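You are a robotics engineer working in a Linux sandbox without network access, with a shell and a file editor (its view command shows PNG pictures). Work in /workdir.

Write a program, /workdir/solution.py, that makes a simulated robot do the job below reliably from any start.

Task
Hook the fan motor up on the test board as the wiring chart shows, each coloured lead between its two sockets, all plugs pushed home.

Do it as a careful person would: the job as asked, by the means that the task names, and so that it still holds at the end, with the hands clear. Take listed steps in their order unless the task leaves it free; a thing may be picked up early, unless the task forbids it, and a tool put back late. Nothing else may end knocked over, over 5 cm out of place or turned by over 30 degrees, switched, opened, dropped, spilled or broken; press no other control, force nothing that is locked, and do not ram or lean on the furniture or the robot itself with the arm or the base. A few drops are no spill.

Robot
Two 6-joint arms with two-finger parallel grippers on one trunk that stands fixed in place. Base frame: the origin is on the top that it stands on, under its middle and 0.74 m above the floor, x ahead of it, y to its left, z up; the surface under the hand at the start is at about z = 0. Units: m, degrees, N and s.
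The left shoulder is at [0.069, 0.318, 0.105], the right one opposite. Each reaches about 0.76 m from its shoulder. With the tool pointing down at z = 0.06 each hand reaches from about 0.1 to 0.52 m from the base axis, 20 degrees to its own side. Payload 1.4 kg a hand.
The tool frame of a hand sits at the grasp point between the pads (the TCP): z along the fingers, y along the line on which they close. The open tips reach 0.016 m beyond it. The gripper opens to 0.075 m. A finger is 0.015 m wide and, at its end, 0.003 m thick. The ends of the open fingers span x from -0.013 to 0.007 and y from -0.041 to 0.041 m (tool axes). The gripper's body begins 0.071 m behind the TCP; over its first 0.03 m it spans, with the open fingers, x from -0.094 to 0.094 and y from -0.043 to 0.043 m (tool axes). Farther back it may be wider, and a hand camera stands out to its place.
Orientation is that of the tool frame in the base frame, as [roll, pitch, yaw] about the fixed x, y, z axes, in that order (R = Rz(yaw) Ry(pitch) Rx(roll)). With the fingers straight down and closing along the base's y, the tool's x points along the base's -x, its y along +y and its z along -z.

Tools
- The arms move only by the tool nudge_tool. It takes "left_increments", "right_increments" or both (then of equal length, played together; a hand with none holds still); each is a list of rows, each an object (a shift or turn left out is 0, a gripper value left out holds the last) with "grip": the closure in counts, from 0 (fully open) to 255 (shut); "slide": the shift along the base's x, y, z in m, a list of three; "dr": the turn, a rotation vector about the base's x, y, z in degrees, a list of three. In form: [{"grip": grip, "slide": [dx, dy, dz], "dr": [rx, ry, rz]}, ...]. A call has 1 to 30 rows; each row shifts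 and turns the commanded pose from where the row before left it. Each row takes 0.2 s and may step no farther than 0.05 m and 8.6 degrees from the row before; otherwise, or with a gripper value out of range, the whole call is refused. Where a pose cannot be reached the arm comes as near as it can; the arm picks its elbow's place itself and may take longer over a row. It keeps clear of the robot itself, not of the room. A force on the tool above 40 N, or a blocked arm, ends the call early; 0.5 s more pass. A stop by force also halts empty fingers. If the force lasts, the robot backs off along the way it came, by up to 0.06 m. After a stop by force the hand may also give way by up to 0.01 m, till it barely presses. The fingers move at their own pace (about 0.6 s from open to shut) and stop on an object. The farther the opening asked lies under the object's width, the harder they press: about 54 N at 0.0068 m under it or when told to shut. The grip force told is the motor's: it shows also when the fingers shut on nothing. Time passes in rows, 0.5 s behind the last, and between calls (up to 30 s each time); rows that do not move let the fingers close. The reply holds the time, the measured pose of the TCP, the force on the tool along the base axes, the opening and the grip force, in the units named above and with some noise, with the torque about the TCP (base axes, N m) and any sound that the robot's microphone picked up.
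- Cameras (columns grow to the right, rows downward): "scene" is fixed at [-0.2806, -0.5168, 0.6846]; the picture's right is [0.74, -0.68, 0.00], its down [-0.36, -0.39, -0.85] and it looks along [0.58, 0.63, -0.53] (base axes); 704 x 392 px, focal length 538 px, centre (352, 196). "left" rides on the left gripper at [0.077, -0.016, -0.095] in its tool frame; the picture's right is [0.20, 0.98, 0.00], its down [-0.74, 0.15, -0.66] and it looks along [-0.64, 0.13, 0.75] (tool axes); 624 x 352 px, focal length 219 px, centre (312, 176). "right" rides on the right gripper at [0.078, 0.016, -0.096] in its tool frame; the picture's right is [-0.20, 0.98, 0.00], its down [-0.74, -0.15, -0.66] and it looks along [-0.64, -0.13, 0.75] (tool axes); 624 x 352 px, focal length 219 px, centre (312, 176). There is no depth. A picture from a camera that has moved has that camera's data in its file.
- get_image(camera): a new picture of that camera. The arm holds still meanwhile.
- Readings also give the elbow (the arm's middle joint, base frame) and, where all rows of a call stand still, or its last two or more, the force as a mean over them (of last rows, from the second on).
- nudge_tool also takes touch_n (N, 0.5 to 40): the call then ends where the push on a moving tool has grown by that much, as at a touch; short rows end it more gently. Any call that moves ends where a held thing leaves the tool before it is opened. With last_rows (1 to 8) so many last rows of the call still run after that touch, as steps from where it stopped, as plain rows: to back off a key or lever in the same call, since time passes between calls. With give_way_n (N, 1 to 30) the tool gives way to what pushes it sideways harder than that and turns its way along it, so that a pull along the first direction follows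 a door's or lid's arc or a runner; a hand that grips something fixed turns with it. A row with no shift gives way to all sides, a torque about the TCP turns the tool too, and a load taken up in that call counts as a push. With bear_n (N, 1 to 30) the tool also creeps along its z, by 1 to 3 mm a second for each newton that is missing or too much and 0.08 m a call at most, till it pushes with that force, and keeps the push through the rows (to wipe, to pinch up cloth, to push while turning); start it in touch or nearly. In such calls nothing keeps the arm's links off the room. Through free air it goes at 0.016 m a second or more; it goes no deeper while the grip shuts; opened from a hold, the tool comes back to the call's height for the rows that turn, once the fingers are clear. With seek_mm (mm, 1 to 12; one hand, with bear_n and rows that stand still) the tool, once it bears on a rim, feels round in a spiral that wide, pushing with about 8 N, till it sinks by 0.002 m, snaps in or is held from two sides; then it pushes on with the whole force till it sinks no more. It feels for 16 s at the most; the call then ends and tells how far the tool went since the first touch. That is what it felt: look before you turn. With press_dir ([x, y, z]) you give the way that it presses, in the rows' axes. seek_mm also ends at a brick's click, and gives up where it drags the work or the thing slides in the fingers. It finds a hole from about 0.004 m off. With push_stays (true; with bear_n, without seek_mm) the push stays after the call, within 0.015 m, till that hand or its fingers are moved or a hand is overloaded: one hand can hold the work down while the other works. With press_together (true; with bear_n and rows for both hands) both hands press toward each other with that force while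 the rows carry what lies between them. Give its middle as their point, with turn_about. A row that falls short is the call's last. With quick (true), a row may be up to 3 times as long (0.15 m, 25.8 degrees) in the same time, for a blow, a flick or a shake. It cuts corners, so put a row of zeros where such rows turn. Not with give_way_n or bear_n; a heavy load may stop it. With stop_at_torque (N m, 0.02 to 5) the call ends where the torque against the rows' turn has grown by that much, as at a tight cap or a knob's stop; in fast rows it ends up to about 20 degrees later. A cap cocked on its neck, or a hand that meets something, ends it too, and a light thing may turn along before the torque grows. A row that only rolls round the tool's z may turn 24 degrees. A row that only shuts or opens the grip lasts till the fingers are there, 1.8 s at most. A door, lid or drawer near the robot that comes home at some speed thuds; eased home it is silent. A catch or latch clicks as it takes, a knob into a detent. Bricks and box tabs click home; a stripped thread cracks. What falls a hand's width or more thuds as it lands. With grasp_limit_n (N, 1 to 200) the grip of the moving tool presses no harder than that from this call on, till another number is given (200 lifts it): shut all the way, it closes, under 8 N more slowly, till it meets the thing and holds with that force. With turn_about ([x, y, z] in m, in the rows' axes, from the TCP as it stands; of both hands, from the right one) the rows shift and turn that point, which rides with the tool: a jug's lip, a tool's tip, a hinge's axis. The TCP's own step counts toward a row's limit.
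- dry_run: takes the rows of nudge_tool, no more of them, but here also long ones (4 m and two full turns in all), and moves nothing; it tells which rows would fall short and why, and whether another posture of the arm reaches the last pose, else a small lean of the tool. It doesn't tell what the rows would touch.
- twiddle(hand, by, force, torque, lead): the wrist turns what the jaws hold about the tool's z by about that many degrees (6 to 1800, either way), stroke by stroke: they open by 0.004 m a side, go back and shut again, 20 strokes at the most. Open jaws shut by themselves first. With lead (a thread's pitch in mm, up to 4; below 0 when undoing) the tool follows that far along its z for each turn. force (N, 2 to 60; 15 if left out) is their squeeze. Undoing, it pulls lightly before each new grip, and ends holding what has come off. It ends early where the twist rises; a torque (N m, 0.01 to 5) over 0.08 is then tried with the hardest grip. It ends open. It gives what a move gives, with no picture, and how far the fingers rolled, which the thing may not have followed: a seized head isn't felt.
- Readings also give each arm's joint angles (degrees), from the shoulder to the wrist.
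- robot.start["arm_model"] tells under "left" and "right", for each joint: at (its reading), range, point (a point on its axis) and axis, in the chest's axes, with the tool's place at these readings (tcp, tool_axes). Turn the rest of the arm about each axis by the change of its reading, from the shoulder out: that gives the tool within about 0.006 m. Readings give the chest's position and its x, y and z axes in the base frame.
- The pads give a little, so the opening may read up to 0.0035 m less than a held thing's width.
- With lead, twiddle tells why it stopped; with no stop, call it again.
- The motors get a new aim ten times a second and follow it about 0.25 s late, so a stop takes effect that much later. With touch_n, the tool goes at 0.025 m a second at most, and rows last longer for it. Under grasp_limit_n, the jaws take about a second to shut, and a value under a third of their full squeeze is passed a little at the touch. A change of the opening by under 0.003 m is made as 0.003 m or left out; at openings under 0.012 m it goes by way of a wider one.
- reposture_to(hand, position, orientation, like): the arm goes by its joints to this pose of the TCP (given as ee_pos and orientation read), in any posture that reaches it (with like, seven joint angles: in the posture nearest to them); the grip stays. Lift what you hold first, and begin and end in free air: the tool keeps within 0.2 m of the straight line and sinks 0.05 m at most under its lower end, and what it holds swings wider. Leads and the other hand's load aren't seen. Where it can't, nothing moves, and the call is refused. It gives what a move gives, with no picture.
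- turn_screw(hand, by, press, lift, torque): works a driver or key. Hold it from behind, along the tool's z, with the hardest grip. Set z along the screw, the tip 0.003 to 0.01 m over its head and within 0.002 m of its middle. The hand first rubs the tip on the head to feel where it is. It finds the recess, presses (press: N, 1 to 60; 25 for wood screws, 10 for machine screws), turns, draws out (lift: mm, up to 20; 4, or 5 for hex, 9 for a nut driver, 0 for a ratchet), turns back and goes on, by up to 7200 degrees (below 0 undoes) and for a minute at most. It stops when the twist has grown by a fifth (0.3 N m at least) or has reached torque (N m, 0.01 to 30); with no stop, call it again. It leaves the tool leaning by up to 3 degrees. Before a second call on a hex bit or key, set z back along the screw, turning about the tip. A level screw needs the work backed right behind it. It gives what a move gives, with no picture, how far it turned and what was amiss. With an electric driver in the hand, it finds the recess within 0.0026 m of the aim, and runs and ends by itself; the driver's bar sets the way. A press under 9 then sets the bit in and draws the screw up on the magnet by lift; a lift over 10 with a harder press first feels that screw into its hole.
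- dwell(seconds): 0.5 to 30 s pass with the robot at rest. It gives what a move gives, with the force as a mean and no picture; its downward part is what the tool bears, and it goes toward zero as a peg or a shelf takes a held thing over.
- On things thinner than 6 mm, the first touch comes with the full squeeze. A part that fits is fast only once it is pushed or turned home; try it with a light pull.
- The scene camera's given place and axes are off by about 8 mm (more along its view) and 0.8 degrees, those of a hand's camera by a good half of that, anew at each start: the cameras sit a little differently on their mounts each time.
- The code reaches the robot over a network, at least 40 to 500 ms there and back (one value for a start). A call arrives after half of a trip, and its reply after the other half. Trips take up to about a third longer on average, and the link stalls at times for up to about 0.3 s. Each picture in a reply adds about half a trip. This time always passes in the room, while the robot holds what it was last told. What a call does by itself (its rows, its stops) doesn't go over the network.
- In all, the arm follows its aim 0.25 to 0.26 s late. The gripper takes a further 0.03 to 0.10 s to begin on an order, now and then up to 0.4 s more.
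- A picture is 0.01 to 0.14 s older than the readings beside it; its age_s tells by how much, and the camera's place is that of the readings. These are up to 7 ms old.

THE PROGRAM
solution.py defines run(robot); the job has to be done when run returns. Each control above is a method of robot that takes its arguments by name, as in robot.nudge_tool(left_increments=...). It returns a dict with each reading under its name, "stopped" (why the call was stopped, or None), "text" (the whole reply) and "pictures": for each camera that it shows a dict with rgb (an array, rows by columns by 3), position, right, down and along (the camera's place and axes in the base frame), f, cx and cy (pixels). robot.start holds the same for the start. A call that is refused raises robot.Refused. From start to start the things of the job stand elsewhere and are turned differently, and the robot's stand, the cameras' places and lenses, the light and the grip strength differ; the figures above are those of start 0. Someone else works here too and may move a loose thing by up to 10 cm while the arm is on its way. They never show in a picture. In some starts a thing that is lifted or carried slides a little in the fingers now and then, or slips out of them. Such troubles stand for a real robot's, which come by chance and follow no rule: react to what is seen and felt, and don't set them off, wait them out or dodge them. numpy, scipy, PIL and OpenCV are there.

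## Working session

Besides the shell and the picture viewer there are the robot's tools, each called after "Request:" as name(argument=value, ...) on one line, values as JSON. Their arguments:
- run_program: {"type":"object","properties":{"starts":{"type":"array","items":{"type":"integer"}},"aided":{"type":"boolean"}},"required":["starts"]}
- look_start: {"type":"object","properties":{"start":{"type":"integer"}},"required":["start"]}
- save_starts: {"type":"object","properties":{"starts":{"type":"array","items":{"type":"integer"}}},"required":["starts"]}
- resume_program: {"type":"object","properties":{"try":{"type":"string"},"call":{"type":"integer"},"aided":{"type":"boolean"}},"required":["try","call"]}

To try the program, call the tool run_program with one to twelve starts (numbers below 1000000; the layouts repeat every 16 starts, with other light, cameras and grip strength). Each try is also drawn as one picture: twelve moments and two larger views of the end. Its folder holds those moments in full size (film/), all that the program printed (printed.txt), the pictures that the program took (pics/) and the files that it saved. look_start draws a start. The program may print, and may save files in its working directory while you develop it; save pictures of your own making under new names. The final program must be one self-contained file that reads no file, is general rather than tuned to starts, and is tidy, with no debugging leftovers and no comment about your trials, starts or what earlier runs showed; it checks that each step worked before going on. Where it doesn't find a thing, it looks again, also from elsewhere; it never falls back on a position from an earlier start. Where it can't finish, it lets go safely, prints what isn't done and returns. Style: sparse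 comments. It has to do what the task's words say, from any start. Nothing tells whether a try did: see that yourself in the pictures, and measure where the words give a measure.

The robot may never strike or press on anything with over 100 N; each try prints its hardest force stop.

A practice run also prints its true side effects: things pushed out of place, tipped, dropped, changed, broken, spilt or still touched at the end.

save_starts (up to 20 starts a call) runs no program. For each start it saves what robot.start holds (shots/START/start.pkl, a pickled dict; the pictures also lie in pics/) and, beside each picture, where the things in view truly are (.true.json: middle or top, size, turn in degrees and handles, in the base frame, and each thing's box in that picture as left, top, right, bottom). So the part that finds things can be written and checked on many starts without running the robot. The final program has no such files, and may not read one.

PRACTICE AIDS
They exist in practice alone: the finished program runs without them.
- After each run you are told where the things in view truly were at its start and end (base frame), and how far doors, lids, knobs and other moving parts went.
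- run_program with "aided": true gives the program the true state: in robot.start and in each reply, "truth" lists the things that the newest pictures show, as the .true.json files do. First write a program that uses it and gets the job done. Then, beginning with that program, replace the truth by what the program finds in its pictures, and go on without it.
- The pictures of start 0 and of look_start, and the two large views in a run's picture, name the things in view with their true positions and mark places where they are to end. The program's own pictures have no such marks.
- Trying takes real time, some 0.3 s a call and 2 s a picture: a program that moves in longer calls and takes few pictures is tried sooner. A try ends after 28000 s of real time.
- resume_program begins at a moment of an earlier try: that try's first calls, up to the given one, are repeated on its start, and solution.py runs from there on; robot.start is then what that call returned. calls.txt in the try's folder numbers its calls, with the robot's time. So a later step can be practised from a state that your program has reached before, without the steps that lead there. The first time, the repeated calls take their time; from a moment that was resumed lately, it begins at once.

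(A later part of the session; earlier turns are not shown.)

```bash
cd /workdir && cat src/arm.py src/cell.py
```

```text
# Calibration terms of an arm: joint offsets, camera shift and turn on its mount, sag, play, shift and tilt of its base.
ERROR_SIGMA = np.array([0.015] * 3 + [0.045] * 3 + [0.006] * 3 + [0.008] * 3 + [0.001, 0.002, 0.006, 0.006]
                       + [0.003] * 3 + [0.005] * 3 + [0.012] * 2)
JOINT_LAG = np.radians([0.19, 0.55, 0.55, 0.38, 0.29, 0.3])
JOINT_STIFFNESS = np.array([80, 80, 80, 11, 11, 11])
JOINT_STEP = np.radians([5, 5, 5, 7, 7, 8])
OPEN = 0.075


class Setback(Exception):
    """A step did not work; the job may try again."""


class Stranded(Setback):
    """A loose plug lies where it cannot be seen or taken."""


class Arm:
    """One arm: turns readings into true poses, and true targets into rows for the robot."""

    def __init__(self, robot, side):
        self.robot, self.side = robot, side
        self.chain = Chain(robot.start["arm_model"][side], np.array(robot.start["chest position"]))
        self.error, self.sightings, self.tip_pixels = np.zeros(len(ERROR_SIGMA)), [], None
        self.play, self.way, self.trim, self.adrift = 0.0, np.zeros(6), np.zeros(6), 0
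        self.held, self.tether, self.snapped = None, None, False
        self.note(robot.start)
        self.aim, self.want = self.read, self.q
        self.lens = View(robot.start["pictures"][side])
        p, R = self.read
        self.mount = (self.lens.position - p) @ R, R.T @ self.lens.axes

    def note(self, reply):
        self.read = (np.array(reply[self.side + "_ee_pos"]),
                     Rotation.from_euler("xyz", reply[self.side + "_orientation"], degrees=True).as_matrix())
        self.q = self.chain.inverse(*self.read)
        if np.isnan(self.q).any():
            self.q = np.radians(reply[self.side + "_joint angles"])[self.chain.used]
        self.opening = reply[self.side + "_opening"]
        self.force = np.array(reply[self.side + "_ft_force"])

    def loads(self, q):
        """Rough torques of gravity on the middle joints, their signs at the wrist, and the side of the play."""
        p, R, points, axes = self.chain.frames(q)
        lever = 10 * ((p + R @ [-0.04, 0, -0.1])[..., None, :] - points[..., 1:5, :])
        lever[..., :2, :] += 4 * (points[..., 3:4, :] - points[..., 1:3, :])
        lever[..., 0, :] += 8 * (points[..., 2, :] - points[..., 1, :])
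        torque = (np.cross(UP, lever) * axes[..., 1:5, :]).sum(-1)
        return np.concatenate([torque, np.tanh(torque[..., 2:] / 0.1), np.full_like(torque[..., :1], self.play)], -1)

    @staticmethod
    def offsets(error, loads):
        return error[:6] + (error[12:19] * loads) @ np.eye(6)[[1, 2, 3, 4, 3, 4, 0]]

    def frames(self, q, loads=None, error=None):
        """True pose of the tool and places of the joints at these joint readings."""
        error = self.error if error is None else error
        p, R, points, _ = self.chain.frames(q + self.offsets(error, self.loads(q) if loads is None else loads))
        tilt, base = rot([*error[22:], 0]), self.chain.base + error[19:22]
        return (p - self.chain.base) @ tilt.T + base, tilt @ R, (points - self.chain.base) @ tilt.T + base

    def pose(self, q=None, loads=None, error=None):
        return self.frames(self.q if q is None else q, loads, error)[:2]

    def joints(self, p, R):
        tilt, base = rot([*self.error[22:], 0]), self.chain.base + self.error[19:22]
        q = self.chain.inverse((p - base) @ tilt + self.chain.base, tilt.T @ R)
        return q - self.offsets(self.error, self.loads(q - self.error[:6]))

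    def camera(self, p, R, error=None):
        error = self.error if error is None else error
        return p + R @ (self.mount[0] + error[6:9]), R @ rot(error[9:12]) @ self.mount[1]

    def look(self):
        """A new picture, placed by the calibration."""
        view = View(self.robot.get_image(camera=self.side)["pictures"][self.side])
        R = view.axes @ self.mount[1].T
        q = self.chain.inverse(view.position - R @ self.mount[0], R)
        self.q = self.q if np.isnan(q).any() else q
        view.q, view.loads, view.tool, view.opening = self.q, self.loads(self.q), self.pose(), self.opening
        view.position, view.axes = self.camera(*view.tool)
        return view

    def run(self, path, grip=None, hold=0, free=True, lead=True, **options):
        """Plays joint vectors, a row each, ahead of the joints' friction; in free air it also learns their offsets."""
        rows = []
        for q in path:
            step = q - self.want
            self.way = np.clip(self.way + step / 0.002, -1, 1) if lead else self.way
            self.play = float(np.clip(self.play + step[0] / 0.006, -1, 1))
            command = np.clip(q + self.trim + self.way * JOINT_LAG, self.chain.lo + 0.004, self.chain.hi - 0.004)
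            p, R = self.chain.forward(command)
            shift, turn = p - self.aim[0], rotvec(R @ self.aim[1].T)
            n = math.ceil(max(norm(shift) / 0.049, norm(turn) / 0.148, 1e-3))
            rows += [{"slide": (shift / n).tolist(), "dr": np.degrees(turn / n).tolist()} for _ in range(n)]
            self.aim, self.want = (p, R), q
        rows += [{"slide": [0.0, 0.0, 0.0]} for _ in range(hold)]
        if grip is not None:
            rows = [dict(row, grip=int(np.clip(round(255 * (1 - grip / OPEN)), 0, 255))) for row in rows]
        for i in range(0, len(rows), 30):
            reply = self.robot.nudge_tool(**{self.side + "_increments": rows[i:i + 30]}, **options)
            self.note(reply)
            self.snapped |= any(line.startswith("heard") and "snap" in line for line in reply["text"].splitlines())
            if reply["stopped"] or "out of reach" in reply["text"]:
                self.aim, self.want, self.way, self.adrift = self.read, self.q, np.zeros(6), 4
                raise Setback(f"the {self.side} arm stopped: {reply['stopped'] or 'out of reach'}")
        if free and len(path) and self.adrift:  # a stop leaves the commanded pose only roughly known
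            self.aim, self.adrift = self.chain.forward(command + 0.8 * (self.q - self.want)), self.adrift - 1
        elif free and len(path):
            self.trim = np.clip(self.trim + 0.6 * np.clip(self.want - self.q, -0.012, 0.012), -0.04, 0.04)

    def line(self, p, R, step=0.025, start=None):
        """Joint vectors along the straight way to this pose."""
        p0, R0 = self.pose(self.want if start is None else start)
        turn = rotvec(R @ R0.T)
        n = math.ceil(max(norm(p - p0) / step, norm(turn) / 0.13, 1e-3))
        t = np.arange(1, n + 1)[:, None] / n
        path = self.joints(p0 + t * (p - p0), rot(t * turn) @ R0)
        if self.chain.slack(path).min() < 0.005:
            raise Setback(f"the {self.side} arm cannot go straight there")
        return list(path)

    @staticmethod
    def run_up(path):
        """Backs every joint off first, so that friction acts the same way all along the path."""
        return [path[0], path[0] - np.where(path[-1] - path[0] < -0.002, -0.012, 0.012), *path]

    def press(self, q, point, force):
        """The joint aims that make the soft arm, at q, push with this force at a point of the tool's frame."""
        p, R, points, axes = self.chain.frames(q)
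        return q + (np.cross((p + R @ point)[..., None, :] - points, force) * axes).sum(-1) / JOINT_STIFFNESS

    def where(self, point):
        p, R = self.pose()
        return p + R @ point


def sweep(q0, q1):
    n = math.ceil(max((abs(q1 - q0) / JOINT_STEP).max(), 1e-3))
    return [q0 + (q1 - q0) * k / n for k in range(1, n + 1)]


# Boxes in the board's frame, heights from the table: plate, the four blocks, motor, and the chart in steps.
BOXES = np.array([[-0.052, -0.197, 0, 0.259, 0.197, 0.012], [-0.04, 0.098, 0, 0.032, 0.174, DECK],
                  [-0.04, -0.074, 0, 0.032, 0.074, DECK], [-0.04, -0.174, 0, 0.032, -0.098, DECK],
                  [0.078, -0.116, 0, 0.15, 0.104, DECK], [0.18, -0.085, 0, 0.26, 0.075, 0.112]]
                 + [[0.268 + 0.025 * k, -0.217, 0, 0.43, 0.217, 0.045 * (k + 1)] for k in range(6)])
TETHER = 0.36


def hand_spheres(opening):
    """Centres and radii of the hand in the tool frame; the first two are the fingertips."""
    w = opening / 2
    return np.array([[x, s * y, z, r] for x, y, z, r in (
        (-0.001, w + 0.002, 0.012, 0.004), (-0.008, w + 0.003, -0.008, 0.011), (-0.03, w + 0.01, -0.04, 0.016),
        (-0.084, w + 0.028, -0.066, 0.008), (-0.084, w, -0.066, 0.008), (-0.003, w + 0.028, -0.064, 0.009),
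        (-0.075, 0.04, -0.08, 0.015), (-0.044, 0.0, -0.12, 0.04), (0.082, 0.012, -0.1, 0.022),
        (0.03, 0.0, -0.115, 0.012)) for s in (-1, 1)])


def fingertips(opening):
    return np.array([[0.005, s * (opening / 2 + 0.0012), 0.0145] for s in (-1, 1)])


class Cell:
    """Both arms and the board: calibration, clearances and free travel."""

    def __init__(self, robot):
        self.robot = robot
        self.arms = [Arm(robot, side) for side in ("left", "right")]
        self.board = self.board_guess = None
        self.boxes, self.ceiling = BOXES, 0.0
        self.rng, self.doubt = np.random.default_rng(0), 0.0

    def shaken(self, cost):
        """After setbacks, choices of nearly equal cost are made by lot, so that a try is not just repeated."""
        return cost + self.doubt * self.rng.random(np.shape(cost))

    def place(self, points, board=None):
        """From the board's frame, whose origin is on the table under the middle of the near socket row."""
        x, y, yaw = self.board if board is None else board
        return np.asarray(points) @ rot([0, 0, yaw]).T + [x, y, 0]

    def local(self, points):
        return (points - [*self.board[:2], 0]) @ rot([0, 0, self.board[2]])

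    def off_plate(self, points):
        local = self.local(points)[..., :2]
        return norm(np.maximum(np.maximum(BOXES[0, :2] - local, local - BOXES[0, 3:5]), 0))

    def other(self, arm):
        return self.arms[arm is self.arms[0]]

    def spheres(self, arm, q, opening):
        p, R, points = arm.frames(q)
        load = [0, 0, 0, 0] if arm.held is None else [*arm.held.tip, 0.004]
        hand = np.r_[[load], hand_spheres(opening), [[*arm.chain.wrist, 0.04]]]
        share = np.zeros((10, 6))
        for row, (joint, t) in zip(share, [(3, 0), (4, 0)] + [(j, t) for j in (2, 1) for t in (0, 0.25, 0.5, 0.75)]):
            row[joint:joint + 2] = 1 - t, t
        centres = np.concatenate([p[..., None, :] + hand[:, :3] @ R.swapaxes(-1, -2), share @ points], -2)
        return centres, np.r_[hand[:, 3], 0.05, 0.04, [0.045] * 8]

    def room(self, points, ceiling=0.0):
        """Distance from the table, the walls and the board, whose wiring reaches up to `ceiling`."""
        local = self.local(points)
        boxes = np.r_[self.boxes, [[-0.03, -0.17, 0, 0.15, 0.17, ceiling]]]
        gap = np.maximum(boxes[:, :3] - local[..., None, :], local[..., None, :] - boxes[:, 3:])
        apart = norm(np.maximum(gap, 0)) + np.minimum(gap.max(-1), 0)
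        return np.min([apart.min(-1), points[..., 2], 0.63 - abs(local[..., 1] + 0.01), 0.45 - local[..., 0]], axis=0)

    def clearance(self, arm, q, opening=OPEN, skip=0, ceiling=None, alone=False):
        """Least gap between the arm and everything else; `skip` leaves out the first spheres of the hand."""
        centres, radii = self.spheres(arm, q, opening)
        gaps = [(self.room(centres[..., :-4, :], self.ceiling if ceiling is None else ceiling) - radii[:-4])[..., skip:],
                norm(centres[..., :2]) - radii - 0.075, 0.66 - centres[..., 2],
                norm(centres[..., -11:-10, :2] - arm.chain.base[:2]) - 0.08]
        for own in (*np.moveaxis(centres[..., -4:-1, None, :], -3, 0), *(a.chain.base + 0.04 * UP for a in self.arms)):
            gaps.append(norm(centres[..., :-8, :] - own) - radii[:-8] - 0.055)
        if arm.tether is not None:
            gaps.append(TETHER - norm(centres[..., :1, :] - arm.tether))
        if not alone:
            other = self.other(arm)
            theirs, sizes = self.spheres(other, other.q, other.opening)
            gaps.append((norm(centres[..., None, :] - theirs) - sizes).min(-1) - radii - 0.02)
        return np.concatenate(gaps, -1).min(-1)

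    def route(self, arm, q0, q1, opening, margin):
        """Joint vectors from q0 to q1 that keep the margin wherever the two ends allow it."""
        ends = np.array([q0, q1])
        spare = self.clearance(arm, ends, opening) - 0.002

        def reach(a, b):
            path = np.array(sweep(a, b))
            need = np.minimum(margin, (spare + 0.12 * abs(path[:, None] - ends).max(2)).min(1))
            done = path[np.cumprod(self.clearance(arm, path, opening) >= need) > 0]
            return done, len(done) == len(path)

        def grow(tree, target):
            branch = min(tree, key=lambda nodes: abs(nodes[-1] - target).max())
            done, there = reach(branch[-1], target)
            if len(done):
                tree.append(branch + [done[-1]])
            return there

        trees = [[q0]], [[q1]]
        for k in range(450):
            margin *= 0.99
            mine, theirs = trees[k % 2], trees[1 - k % 2]
            if k:
                spread = self.rng.normal(size=6) * [0.2, 0.25, 0.25, 0.3, 0.3, 0.1] - [0, 0.2, 0.1, 0.2, 0, 0]
                target = (ends[k % 2] if k % 3 else ends.mean(0)) + (0.5 + k / 300) * spread
                grow(mine, np.clip(target, arm.chain.lo + 0.05, arm.chain.hi - 0.05))
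            if grow(theirs, mine[-1][-1]):
                break
        else:
            raise Setback(f"no free way for the {arm.side} arm")
        stops = trees[0][-1] + trees[1][-1][-2::-1]
        stops = [q0] + [q for a, b in zip(stops, stops[1:]) for q in sweep(a, b)]
        path, i = [], 0
        while i < len(stops) - 1:
            j = next(j for j in range(len(stops) - 1, i, -1) if j == i + 1 or reach(stops[i], stops[j])[1])
            path, i = path + sweep(stops[i], stops[j]), j
        return path

    def park(self, arm):
        """Folds an arm away, as far from the board as the room allows."""
        heading = np.radians(np.arange(-100, 101, 10))
        p = arm.chain.base + 0.24 * level(heading) + 0.2 * UP
        q = arm.joints(p, tool_axes(heading, 0.5))
        best = q[np.argmax(norm(p - self.place([0.05, 0, 0])) + 30 * np.minimum(self.clearance(arm, q, alone=True), 0.05))]
        if abs(best - arm.q).max() > 0.1:
            arm.run(self.route(arm, arm.want, best, arm.opening, 0.04))

    def way_to(self, arm, q, opening, margin=0.035, start=None):
        """A free way to q; the other arm makes room first if it has to."""
        start = arm.want if start is None else start
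        ahead = np.array(sweep(start, q))
        if (self.clearance(arm, ahead, opening) < np.minimum(0.06, self.clearance(arm, ahead, opening, alone=True))).any():
            self.park(self.other(arm))
        return self.route(arm, start, q, opening, margin)

    def travel(self, arm, q, grip=None, height=None, then=()):
        """Goes up, across and down again to q."""
        def ladder(end):
            p, R = arm.pose(end)
            rise = (max(self.ceiling, 0.06) + 0.05 if height is None else height) - p[2]
            steps = arm.joints(p + np.linspace(0, max(rise, 0), 2 + int(max(rise, 0) / 0.03))[1:, None] * UP, R)
            return [end, *steps[np.cumprod(arm.chain.slack(steps) > 0.04) * (rise > 0.005) > 0]]

        up, down = ladder(arm.want), ladder(q)
        across = self.way_to(arm, down[-1], arm.opening if grip is None else grip, 0.02, up[-1])
        if grip is not None and len(up) > 1:
            arm.run(up[1:])
            up = up[-1:]
        arm.run([*up[1:], *across, *down[-2::-1], *then], grip)

    def sight(self, arm, view, rough=False):
        """Adds the sockets that a picture shows to the calibration."""
        index, uv = match_sockets(view, self.place(SOCKET_XYZ), *((0.012, 0.07) if rough else (0.003, 0.012)))
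        if len(index) >= (6 if rough else 2):
            arm.sightings.append((view.q, view.loads, index, uv))
            self.fit()

    def fit(self):
        n = len(ERROR_SIGMA)

        def misses(arm, error, board):
            sockets, out = self.place(SOCKET_XYZ, board), [np.zeros(0)]
            if arm.sightings:
                q, loads, indices, pixels = zip(*arm.sightings)
                cameras = arm.camera(*arm.pose(np.array(q), np.array(loads), error), error)
                out += [(arm.lens.project(sockets[index], *camera) - uv).ravel() / 0.7
                        for index, uv, *camera in zip(indices, pixels, *cameras)]
            if arm.tip_pixels is not None:
                camera = arm.camera(np.zeros(3), np.eye(3), error)
                out.append((arm.lens.project(fingertips(OPEN), *camera) - arm.tip_pixels).ravel() / 0.4)
            return np.concatenate(out)

        sigma = np.r_[ERROR_SIGMA, ERROR_SIGMA, 0.02, 0.02, 0.02]
        for _ in range(3):
            x = np.r_[self.arms[0].error, self.arms[1].error, self.board - self.board_guess]
            H, g = np.diag(sigma ** -2.0), x / sigma ** 2
            for k, arm in enumerate(self.arms):
                r, own = misses(arm, arm.error, self.board), np.r_[k * n:k * n + n, 2 * n:2 * n + 3]
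                J = np.array([misses(arm, arm.error + e[:n], self.board + e[n:]) - r
                              for e in 1e-6 * np.eye(n + 3)]).T / 1e-6
                weight = 1 / np.maximum(1, abs(r) / 1.5) ** 1.5
                H[np.ix_(own, own)] += J.T * weight @ J
                g[own] += J.T @ (weight * r)
                arm.misfit = 0.7 * float(np.median(abs(r))) if len(r) else math.inf
            x -= np.linalg.solve(H, g)
            self.arms[0].error, self.arms[1].error, self.board = x[:n], x[n:2 * n], self.board_guess + x[2 * n:]

    def outlooks(self, arm, low, high, targets, slant, margin=0.05):
        """Random free postures with the tool in a box of the board's frame, and the targets that each one sees."""
        count = 5000
        p = self.place(self.rng.uniform(low, high, (count, 3)))
        R = tool_axes(bearing(p - arm.chain.base) + self.rng.uniform(-1.9, 1.9, count),
                      self.rng.uniform(-0.75, 0.6, count), self.rng.uniform(-0.5, 0.5, count))
        q = arm.joints(p, R)
        keep = np.flatnonzero((arm.chain.slack(q) > 0.08) & (q[:, 2] > 0.65))[:1200]
        keep = keep[self.clearance(arm, q[keep], alone=True) > margin]
        position, axes = arm.camera(p[keep], R[keep])
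        u, v = np.moveaxis(arm.lens.project(targets, position[:, None], axes) - arm.lens.centre, -1, 0)
        rays = targets - position[:, None]
        seen = (abs(u) < 280) & (abs(v) < 155) & ((v < -40) | (abs(u) > 100 + np.minimum(v + 40, 80)))
        return q[keep], seen & (norm(rays) < -rays[..., 2] / math.cos(slant)), norm(rays)

    def calibrate(self, arm):
        """Looks at the sockets from postures that differ as much as they can."""
        q, seen, _ = self.outlooks(arm, [-0.1, -0.27, 0.08], [0.1, 0.27, 0.18], self.place(SOCKET_XYZ), 1.1, 0.055)
        good = (seen.sum(1) >= 7) & seen[:, 8:].any(1)
        if good.sum() < 8:
            return
        q, worth = q[good], 0.02 * seen[good].sum(1)
        chosen, views = [worth.argmax()], []
        while len(chosen) < 8:
            chosen.append((worth + norm((q[:, None] - q[chosen]) * [1.5, 1, 1, 1, 1, 0.7]).min(1)).argmax())
        while chosen:
            k = min(chosen, key=lambda k: abs(q[k] - arm.q).max()) if views else chosen[0]
            chosen.remove(k)
            arm.run(self.way_to(arm, q[k], OPEN, 0.05), OPEN, hold=1)
            views.append(arm.look())
            self.sight(arm, views[-1], rough=len(arm.sightings) < 4)
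        self.find_fingertips(arm, views)
        self.fit()

    def find_fingertips(self, arm, views):
        """The fingers are what stays dark in every picture."""
        grey = cv2.resize(np.max([v.log.mean(2) for v in views], 0), None, fx=4, fy=4, interpolation=cv2.INTER_LINEAR)
        grey, tips = np.exp(grey), []
        for u, v in 4 * arm.lens.project(fingertips(OPEN), *arm.camera(np.zeros(3), np.eye(3))):
            u0, v0 = int(u) - 120, int(v) - 120
            patch = grey[v0:v0 + 260, u0:u0 + 240]
            labels = cv2.connectedComponents((patch < np.mean(np.percentile(patch, [5, 70]))).astype(np.uint8))[1]
            rows, cols = np.nonzero(labels == np.bincount(labels[-1], weights=labels[-1] > 0).argmax())
            tips.append([(u0 + cols[rows < rows.min() + 6].mean() + 0.5) / 4, (v0 + rows.min()) / 4])
        if 110 < np.linalg.norm(np.subtract(*tips)) < 150:
            arm.tip_pixels = np.array(tips)
```

```bash
cd /workdir && cat src/see.py src/find.py src/devtools.py && cat tmp/ev.py
```

```text
DECK = 0.046
SOCKETS = {name: np.array([0.0, y, DECK]) for name, y in
           zip("N L IN 1 2 3 A B".split(), (0.154, 0.118, 0.054, 0.018, -0.018, -0.054, -0.118, -0.154))}
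SOCKETS.update({name: np.array([0.118, 0.084 - 0.036 * i, DECK])
                for i, name in enumerate("COM LOW MID HI RUN AUX".split())})
SOCKET_XYZ = np.array(list(SOCKETS.values()))
SOCKET_TINT = np.array([-0.15] * 2 + [0.0] * 4 + [-0.9] * 2 + [0.33] * 6)


def blur(image, sigma):
    return cv2.GaussianBlur(image, (0, 0), sigma)


class View:
    """A picture with the best known pose of its camera."""

    def __init__(self, picture, position=None, axes=None):
        self.rgb = picture["rgb"]
        self.f, self.centre = picture["f"], np.array([picture["cx"], picture["cy"]])
        given = Rotation.from_matrix(np.c_[picture["right"], picture["down"], picture["along"]]).as_matrix()
        self.position = np.array(picture["position"], float) if position is None else position
        self.axes = given if axes is None else axes
        self.log = np.log(self.rgb.astype(np.float32) + 8)

    def project(self, points, position=None, axes=None):
        d = (points - (self.position if position is None else position)) @ (self.axes if axes is None else axes)
        return self.centre + self.f * d[..., :2] / np.maximum(d[..., 2:], 1e-3)

    def ray(self, uv):
        uv = np.asarray(uv, float)
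        return np.concatenate([(uv - self.centre) / self.f, np.ones_like(uv[..., :1])], -1) @ self.axes.T

    def on_plane(self, uv, z):
        d = self.ray(uv)
        return self.position + d * (z - self.position[2]) / d[..., 2:]

    def shows(self, points, margin=2):
        uv = self.project(points)
        return ((uv > margin) & (uv < np.array(self.rgb.shape[1::-1]) - margin)).all(-1)

    def sample(self, image, points):
        uv = np.clip(self.project(points) - 0.5, -1e3, 1e4).astype(np.float32)
        return cv2.remap(image, uv[..., 0], uv[..., 1], cv2.INTER_LINEAR, borderMode=cv2.BORDER_REPLICATE)


def plane_grid(x0, x1, y0, y1, z, step):
    return np.stack(np.broadcast_arrays(np.arange(x0, x1, step)[:, None], np.arange(y0, y1, step)[None], z), -1)


def ring(inner, outer, angle=0.0, spread=4.0):
    y, x = np.mgrid[-13:14, -13:14]
    r = np.hypot(x, y)
    k = np.clip(r - inner + 0.5, 0, 1) * np.clip(outer - r + 0.5, 0, 1) * (abs(wrap(np.arctan2(y, x) - angle)) < spread)
    return (k / k.sum()).astype(np.float32)


DISC_SECTORS = [ring(9.8, 11.8, a, 0.5) - ring(4.5, 6.8, a, 0.6) for a in np.arange(8) * math.pi / 4]


def disc_maps(view, grid):
    """On a millimetre grid: how much each spot looks like a socket's dark disc, and the tint round it."""
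    flat = view.sample(view.log, grid)
    grey = flat.mean(2)
    sectors = np.sort([cv2.filter2D(grey, -1, k) for k in DISC_SECTORS], 0)
    seen = cv2.erode(view.shows(grid).astype(np.uint8), np.ones((21, 21), np.uint8))
    tint = cv2.filter2D(flat[..., 2] - flat[..., 0], -1, ring(9.8, 11.8))
    return np.minimum(1.5 * sectors[0], sectors[2]) * seen, tint


def find_board(view):
    """The number of sockets that agree, and x, y and yaw of the middle of the near row."""
    grid = plane_grid(0.1, 0.65, -0.6, 0.6, DECK, 0.001)
    score, tint = disc_maps(view, grid)
    layers = {t: cv2.dilate(np.clip(score / 0.3, 0, 1) * (abs(tint - t) < 0.35), np.ones((7, 7), np.uint8))
              for t in set(SOCKET_TINT)}
    best = (0.0, None)
    for yaw in np.radians([0, -2, 2, -4, 4, -7, 7, -10, 10]):
        cells = np.round(SOCKET_XYZ @ rot([0, 0, yaw]).T * 1000).astype(int)
        votes = sum(np.roll(layers[t], (-i, -j), (0, 1)) for (i, j, _), t in zip(cells, SOCKET_TINT))
        votes = blur(votes, 1.5)
        top = np.unravel_index(votes.argmax(), votes.shape)
        if votes[top] > best[0] + 0.5:
            best = (float(votes[top]), np.r_[grid[top][:2], yaw])
    return best


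def find_discs(view, sockets, reach):
    """Rows of pixel position and tint, for the dark discs within reach of these sockets."""
    (x0, y0, _), (x1, y1, _) = sockets.min(0) - reach - 0.015, sockets.max(0) + reach + 0.015
    grid = plane_grid(x0, x1, y0, y1, sockets[0, 2], 0.001)
    score, tint = disc_maps(view, grid)
    turn = np.arange(24) * math.pi / 12
    spokes, radii = np.c_[np.cos(turn), np.sin(turn), 0 * turn], np.arange(0.0052, 0.0115, 0.0003)
    basis = np.c_[np.ones(24), spokes[:, :2], np.cos(2 * turn), np.sin(2 * turn)]
    grey, found = np.exp(view.log.mean(2)), []
    for i, j in np.argwhere((score == cv2.dilate(score, np.ones((15, 15), np.uint8))) & (score > 0.2)):
        spot = grid[i, j].copy()
        for _ in range(2):
            edge = np.maximum(np.diff(view.sample(grey, spot + spokes[:, None] * radii[:, None])), 0) ** 3 + 1e-9
            rim = edge @ (radii[1:] - 0.00015) / edge.sum(1)
            fit = np.linalg.lstsq(basis, rim, rcond=None)[0]
            spot[:2] += fit[1:3]
        if np.std(rim - basis @ fit) < 0.0004:
            found.append([*view.project(spot), tint[i, j]])
    return np.array(found).reshape(-1, 3)


def match_sockets(view, sockets, shift, turn):
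    """Which sockets the picture shows, and where; the camera may be off by this shift and turn."""
    reach = min(0.06, 3 * shift + 0.6 * turn)
    discs = find_discs(view, sockets, reach)
    if not len(discs):
        return np.zeros(0, int), np.zeros((0, 2))
    sigma = np.array([shift] * 3 + [turn] * 3)
    barred = 1e3 * ((abs(discs[:, 2:] - SOCKET_TINT) > 0.35) | ((sockets - view.position) @ view.axes[:, 2] < 0.02))
    apart = np.linalg.norm(view.on_plane(discs[:, :2], sockets[0, 2])[:, None] - sockets, axis=2)

    def predict(x):
        return view.project(sockets, view.position + x[:3], rot(x[3:]) @ view.axes)

    best = (0.0, [])
    for seed in np.argwhere((apart < reach) & (barred == 0)):
        pairs, x = [tuple(seed)], np.zeros(6)
        if pairs[0] in best[1]:
            continue
        for _ in range(5):
            uv = predict(x)
            J = np.stack([(predict(x + 1e-5 * e) - uv) / 1e-5 for e in np.eye(6)], -1)
            d, s = np.array(pairs).T
            A, r = J[s].reshape(-1, 6) / 0.6, (discs[d, :2] - uv[s]).ravel() / 0.6
            cov = np.linalg.inv(A.T @ A + np.diag(sigma ** -2.0))
            x = x + cov @ (A.T @ r - x / sigma ** 2)
            miss = discs[:, None, :2] - predict(x)
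            weight = np.linalg.inv(J @ cov @ J.transpose(0, 2, 1) + np.eye(2))
            m = np.einsum("dsi,sij,dsj->ds", miss, weight, miss) + barred
            pairs = [(i, j) for i, j in enumerate(m.argmin(1)) if m[i, j] < 10 and m[:, j].argmin() == i] or pairs
        score = sum(8 - m[i, j] / 2 for i, j in pairs) - ((x / sigma) ** 2).sum() / 2
        if score > best[0]:
            best = (score, pairs)
    d, s = np.array(best[1], int).reshape(-1, 2).T
    return s, discs[d, :2]


class Finder:
    """Keeps track of the loose plugs, and searches for them."""

    def __init__(self, cell):
        self.cell, self.known, self.duds = cell, {colour: [] for colour in PLASTICS}, []
        grid = cell.place(plane_grid(-0.33, 0.42, -0.58, 0.59, RADIUS, 0.025)).reshape(-1, 3)
        for height in (0.012, DECK):
            grid[cell.room(grid) < 0, 2] = height + RADIUS
        self.grid = grid[(cell.room(grid) > 0) & (grid[:, 0] > 0)]

    def trust(self, plug):
        """A plug's score, less what speaks against it: the print on the board, or a grip that found nothing."""
        on_board = self.cell.off_plate(plug.at(HOLD)) == 0
        return plug.score - 0.3 * on_board - 0.12 * sum(plug.near(dud) for dud in self.duds)

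    def trusted(self, colour, least=0.5):
        return sorted((plug for plug in self.known[colour] if self.trust(plug) > least), key=self.trust)[::-1]

    def look(self, arm):
        scene = Scene(self.cell, arm, arm.look())
        for colour, old in self.known.items():
            found = find_plugs(scene, colour)
            self.known[colour] = found + [plug for plug in old if not scene.covers(plug.at(np.c_[[PIN, 0.05]])).all()
                                          and not any(plug.near(new, 0.02) for new in found)]
        return scene

    def search(self, colour, hints, anchor):
        """Looks where a plug is most likely, then farther afield, until one shows."""
        cell, local = self.cell, self.cell.local(self.grid)
        outside = norm(np.maximum(abs(local[:, :2] - [0.1, 0]) - [0.155, 0.2], 0))
        weight = np.where(outside > 0, np.exp(-outside / 0.1), 0.2) * (0.02 if hints else 1)
        weight = weight + sum(np.exp(-norm(self.grid - hint) / 0.04) for hint in hints)
        if anchor is not None:
            weight = weight * (norm(self.grid - anchor) < TETHER + 0.08)
        self.known[colour] = []
        outlooks = [cell.outlooks(arm, [-0.25, -0.5, 0.07], [0.3, 0.5, 0.22], self.grid, 0.95, 0.035) for arm in cell.arms]
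        for k in range(12 if anchor is None else 4):
            options = []
            for arm, (q, seen, distance) in zip(cell.arms, outlooks):
                worth = (seen * np.clip((RANGE - distance) / 0.15, 0, 1)) @ weight / weight.sum()
                worth *= np.exp(-0.25 * abs(q - arm.q).max(1))
                options.append((worth.max(), arm, q[worth.argmax()]))
            _, arm, q = max(options, key=lambda option: option[0])
            cell.park(cell.other(arm))
            cell.travel(arm, q, OPEN, then=[q])
            scene = self.look(arm)
            if self.trusted(colour, 0.55 - 0.025 * k):
                return self.trusted(colour, 0.55 - 0.025 * k)
            weight = weight * np.where(scene.covers(self.grid), 0.1, 0.9)
            weight = weight + sum(0.05 * weight.sum() * np.exp(-norm(self.grid - plug.at(HOLD)) / 0.015)
                                  for plug in self.trusted(colour, 0.35) if plug.score > 0.35)
        return []


import pickle, os, time, sys, copy, traceback
np.set_printoptions(precision=4, suppress=True, linewidth=200)
cv2.setNumThreads(1)
def TR(az,lean,tilt=0): return tool_axes(math.radians(az),math.radians(lean),math.radians(tilt))
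class Rec:
    def __init__(s,robot,base=0): s.r=robot; s.start=robot.start; s.Refused=robot.Refused; s.log=[('start',None,robot.start)]; s.last=robot.start; s.base=base
    def __getattr__(s,name):
        if name.startswith('__'): raise AttributeError(name)
        def f(**kw):
            out=getattr(s.r,name)(**kw); o=dict(out); o['pictures']={k:{a:b for a,b in p.items() if a!='rgb'} for k,p in out.get('pictures',{}).items()}; s.log.append((name,kw,o))
            if 'left_ee_pos' in out: s.last=out
            return out
        return f
LINES=[]; VIEWS={}; CTX={}; EVENTS=[]
def callno(): return len(CTX['rec'].log)-1+CTX['rec'].base
def say(*a): LINES.append(' '.join(str(x) for x in a))
def mm(v): return np.round(np.asarray(v)*1000,1)
def who(n=2): return '/'.join(f.name for f in traceback.extract_stack()[-n-3:-n] if f.name not in('wrapped','run','wire'))
def event(kind,**kw): EVENTS.append(dict(kw,kind=kind,call=callno(),t=CTX['rec'].last['time_s'],colour=CTX.get('colour'),name=CTX.get('name')))
View.__getstate__=lambda s:{k:x for k,x in s.__dict__.items() if k not in('rgb','log')}
_look=Arm.look
def look(self):
    v=_look(self)
    if 'rec' in CTX:
        cell=CTX['job'].cell; o=cell.other(self); v.call=callno()
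        VIEWS[v.call]=dict(v.__getstate__(),side=self.side,who=who(),held=self.held and (self.held.tip.copy(),self.held.axis.copy()),colour=CTX.get('colour'),name=CTX.get('name'),boxes=cell.boxes,other=(o.q,o.opening))
        say(f'#{v.call} look {self.side[0]} {who()}')
    return v
Arm.look=look
_run=Arm.run
def arm_run(self,path,*a,**kw):
    try: _run(self,path,*a,**kw)
    finally:
        if 'rec' in CTX: rep(self,who()+f' n{len(path)}')
Arm.run=arm_run
def rep(arm,tag=''):
    p,R=arm.pose(); g,G=arm.pose(arm.want); out=arm.robot.last; cell=CTX['job'].cell
    extra=[l for l in out['text'].split('\n') if not any(l.startswith(k) for k in ('time_s','left_','right_','chest','left joints allow','right joints allow'))]
    ins=CTX.get('ins'); tip=f' tip{mm(ins.tip())}' if ins and arm.held is not None else ''
    say(f"#{callno()} {out['time_s']} {arm.side[0]} {tag} p{np.round(cell.local(p)*1000).astype(int)} e{mm(p-g)} r{np.round(np.degrees(rotvec(R@G.T)),1)} F{arm.force} op {arm.opening}{tip}",extra or '')
def spy(owner,name,before=None,after=None):
    f=owner[name] if isinstance(owner,dict) else getattr(owner,name)
    def wrapped(*a,**kw):
        if 'rec' not in CTX: return f(*a,**kw)
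        if before: before(*a,**kw)
        try: out=f(*a,**kw)
        except Setback as e:
            if not hasattr(e,'told'): e.told=1; say('SETBACK',name,e); event('setback',where=name,why=str(e))
            raise
        if after: after(out,*a,**kw)
        return out
    owner.__setitem__(name,wrapped) if isinstance(owner,dict) else setattr(owner,name,wrapped)
def pl(p): cell=CTX['job'].cell; return f"{np.round(cell.local(p.at(HOLD))*1000).astype(int)} yaw {np.degrees(bearing(p.axis)):.0f} pitch {np.degrees(np.arcsin(p.axis[2])):.0f} s{p.score:.2f}"
def _connect(job,colour): CTX.update(colour=colour,name=None,ins=None); checkpoint(job,f'c{callno()}'); say('=====',colour,job.vacant(colour),'cpu %.0f'%time.process_time()); event('connect'); finish(CTX['rec'],False)
spy(Job,'connect',_connect)
spy(Job,'fetch',None,lambda out,job,c:(CTX.update(name=out[1]),event('fetched',side=out[0].side,angle=angle_of(out[0].held))))
spy(Job,'put_down',lambda *a:(CTX.update(ins=None),event('put_down')))
spy(Job,'recover')
spy(Job,'free_mate',lambda job,c:(CTX.update(colour=c,ins=None),checkpoint(job,f'c{callno()}'),say('===== FREE',c),event('note',text='FREE')))
spy(Job,'lay_out',lambda job,c,arm,name:CTX.update(name=name,ins=None),lambda o,job,c,arm,name:(say('   LAY',mm(job.cell.local(job.hints[c][0]))),event('note',text='lay%s'%np.round(job.cell.local(job.hints[c][0])[:2]*1000).astype(int))))
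spy(Socket,'pull',lambda s:(CTX.update(ins=s),event('note',text='pull')))
spy(Socket,'grasp',lambda s:CTX.update(ins=s))
def _plan(w,job,plug,names,arms):
    if 'prospect' not in who(3): say('   plan',pl(plug),'->','none' if len(w)==1 else f'{w[1].side} cost {w[0]:.2f} phi {np.degrees(w[3]):.0f} open {w[4]} to {w[5]}'); CTX['plug']=plug
spy(Job,'plan',None,_plan)
spy(Finder,'look',None,lambda sc,f,arm:say('   known',CTX['colour'],[pl(p) for p in f.known[CTX['colour']][:4]]))
spy(globals(),'take',lambda cell,arm,*a:event('take',plug=pl(CTX['plug'])))
spy(globals(),'pivot',lambda cell,arm,wall:(CTX.update(ins=None),say('   wall',wall),event('pivot',wall=wall,angle=angle_of(arm.held))))
spy(globals(),'gauge',None,lambda o,cell,arm,wall,flat:(say('   GAUGE T',mm(o.tip),'phi %.1f'%np.degrees(angle_of(o))),event('gauge',tip=o.tip.copy(),angle=angle_of(o),wall=wall,side=arm.side)))
spy(Socket,'approach',lambda s:CTX.update(ins=s),lambda o,s:say('   T',mm(s.arm.held.tip),'phi %.1f'%np.degrees(angle_of(s.arm.held)),'socket corr',mm(s.place-s.cell.place(SOCKETS[CTX['name']]))))
spy(Socket,'wiggle',None,lambda o,s,spot:event('wiggle',tip=s.tip()))
spy(Socket,'enter',None,lambda o,s:event('entered',T=(s.place+s.tip()[2]*UP-s.arm.pose()[0])@s.arm.pose()[1],guess=s.arm.held.tip.copy(),ok=o))
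spy(Socket,'land',None,lambda o,s,spot:event('land',spot=spot,tip=s.tip()))
def _seated(o,s):
    p,R=s.arm.pose(); T=(s.place-HOME*UP-p)@R; ax=-UP@R
    say('   SEATED T',mm(T),'phi %.1f side %.1f'%(np.degrees(np.arctan2(ax[0],ax[2])),np.degrees(ax[1]))); event('seated',T=T,axis=ax,side=s.arm.side,guess=s.arm.held.tip.copy(),snap=s.arm.snapped)
spy(Socket,'seat',None,_seated)
def finish(rec,full=True):
    open('say.txt','w').write('\n'.join(LINES)+'\n')
    if full: pickle.dump(rec.log,open('log.pkl','wb')); pickle.dump(VIEWS,open('views.pkl','wb')); pickle.dump(EVENTS,open('events.pkl','wb'))
class _P(pickle.Pickler):
    def persistent_id(s,o):
        if isinstance(o,Rec) or type(o).__name__ in('Fake','Sim'): return 'robot'
        if isinstance(o,type) and globals().get(o.__name__) is o and o.__module__ not in ('builtins',) and not o.__module__.startswith(('scipy','numpy')): return o.__name__
def checkpoint(job,name):
    with open(name+'.pkl','wb') as f: _P(f).dump(job)
def restore(robot,f):
    class U(pickle.Unpickler):
        def persistent_load(s,k): return robot if k=='robot' else globals()[k]
    return U(open(f,'rb')).load()
def session(robot,body,resume=None):
    rec=Rec(robot,int(resume.split('/c')[-1][:-4]) if resume else 0); job=restore(rec,resume) if resume else Job(rec); CTX.update(rec=rec,job=job)
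    import builtins; globals()['print']=lambda *a:say('PRINT',*a)
    try: body(job)
    except Exception: say(traceback.format_exc()); builtins.print('CRASH',traceback.format_exc()[-300:])
    finally:
        checkpoint(job,f'c{callno()}'); finish(rec); builtins.print('seated',len(job.seated),'setbacks',sum(e['kind']=='setback' for e in EVENTS),'cpu %.0f'%time.process_time())
import sys,glob,pickle,numpy as np
for d in sorted(glob.glob(f'/workdir/runs/{sys.argv[1]}*')):
    E=pickle.load(open(d+'/events.pkl','rb')); print('##',d.split('/')[-1]); line=''; bad=False; col=None
    def flush():
        if line and (bad or len(sys.argv)>2): print(line)
    for e in E:
        k=e['kind']
        if k=='connect': flush(); line=f"{e['call']} {e['colour'][:3]}"; bad=False; n=0
        elif k=='take': line+=' '+e['plug'].replace('yaw ','y').replace('pitch ','p').replace('  ',' ').replace('  ',' ').replace('[ ','[')
        elif k=='fetched': line+=f" {e['side'][0]}{np.degrees(e['angle']):.0f}>{e['name']}"
        elif k=='gauge': line+=f" g{np.degrees(e['angle']):.0f}"
        elif k=='land': n+=1
        elif k=='entered': line+=f" L{n-1}{'' if e['ok'] else 'x'}"; bad|=n>4; n=0
        elif k=='seated': line+=' OK' if e['snap'] else ' ok-nosnap'; bad|=not e['snap']
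        elif k=='put_down': line+=' put'
        elif k=='setback': line+=f" !{e['call']} {e['why'].replace('the ','')[:60]}"; bad=True
        elif k=='note': line+=' '+e['text']
    flush()
```

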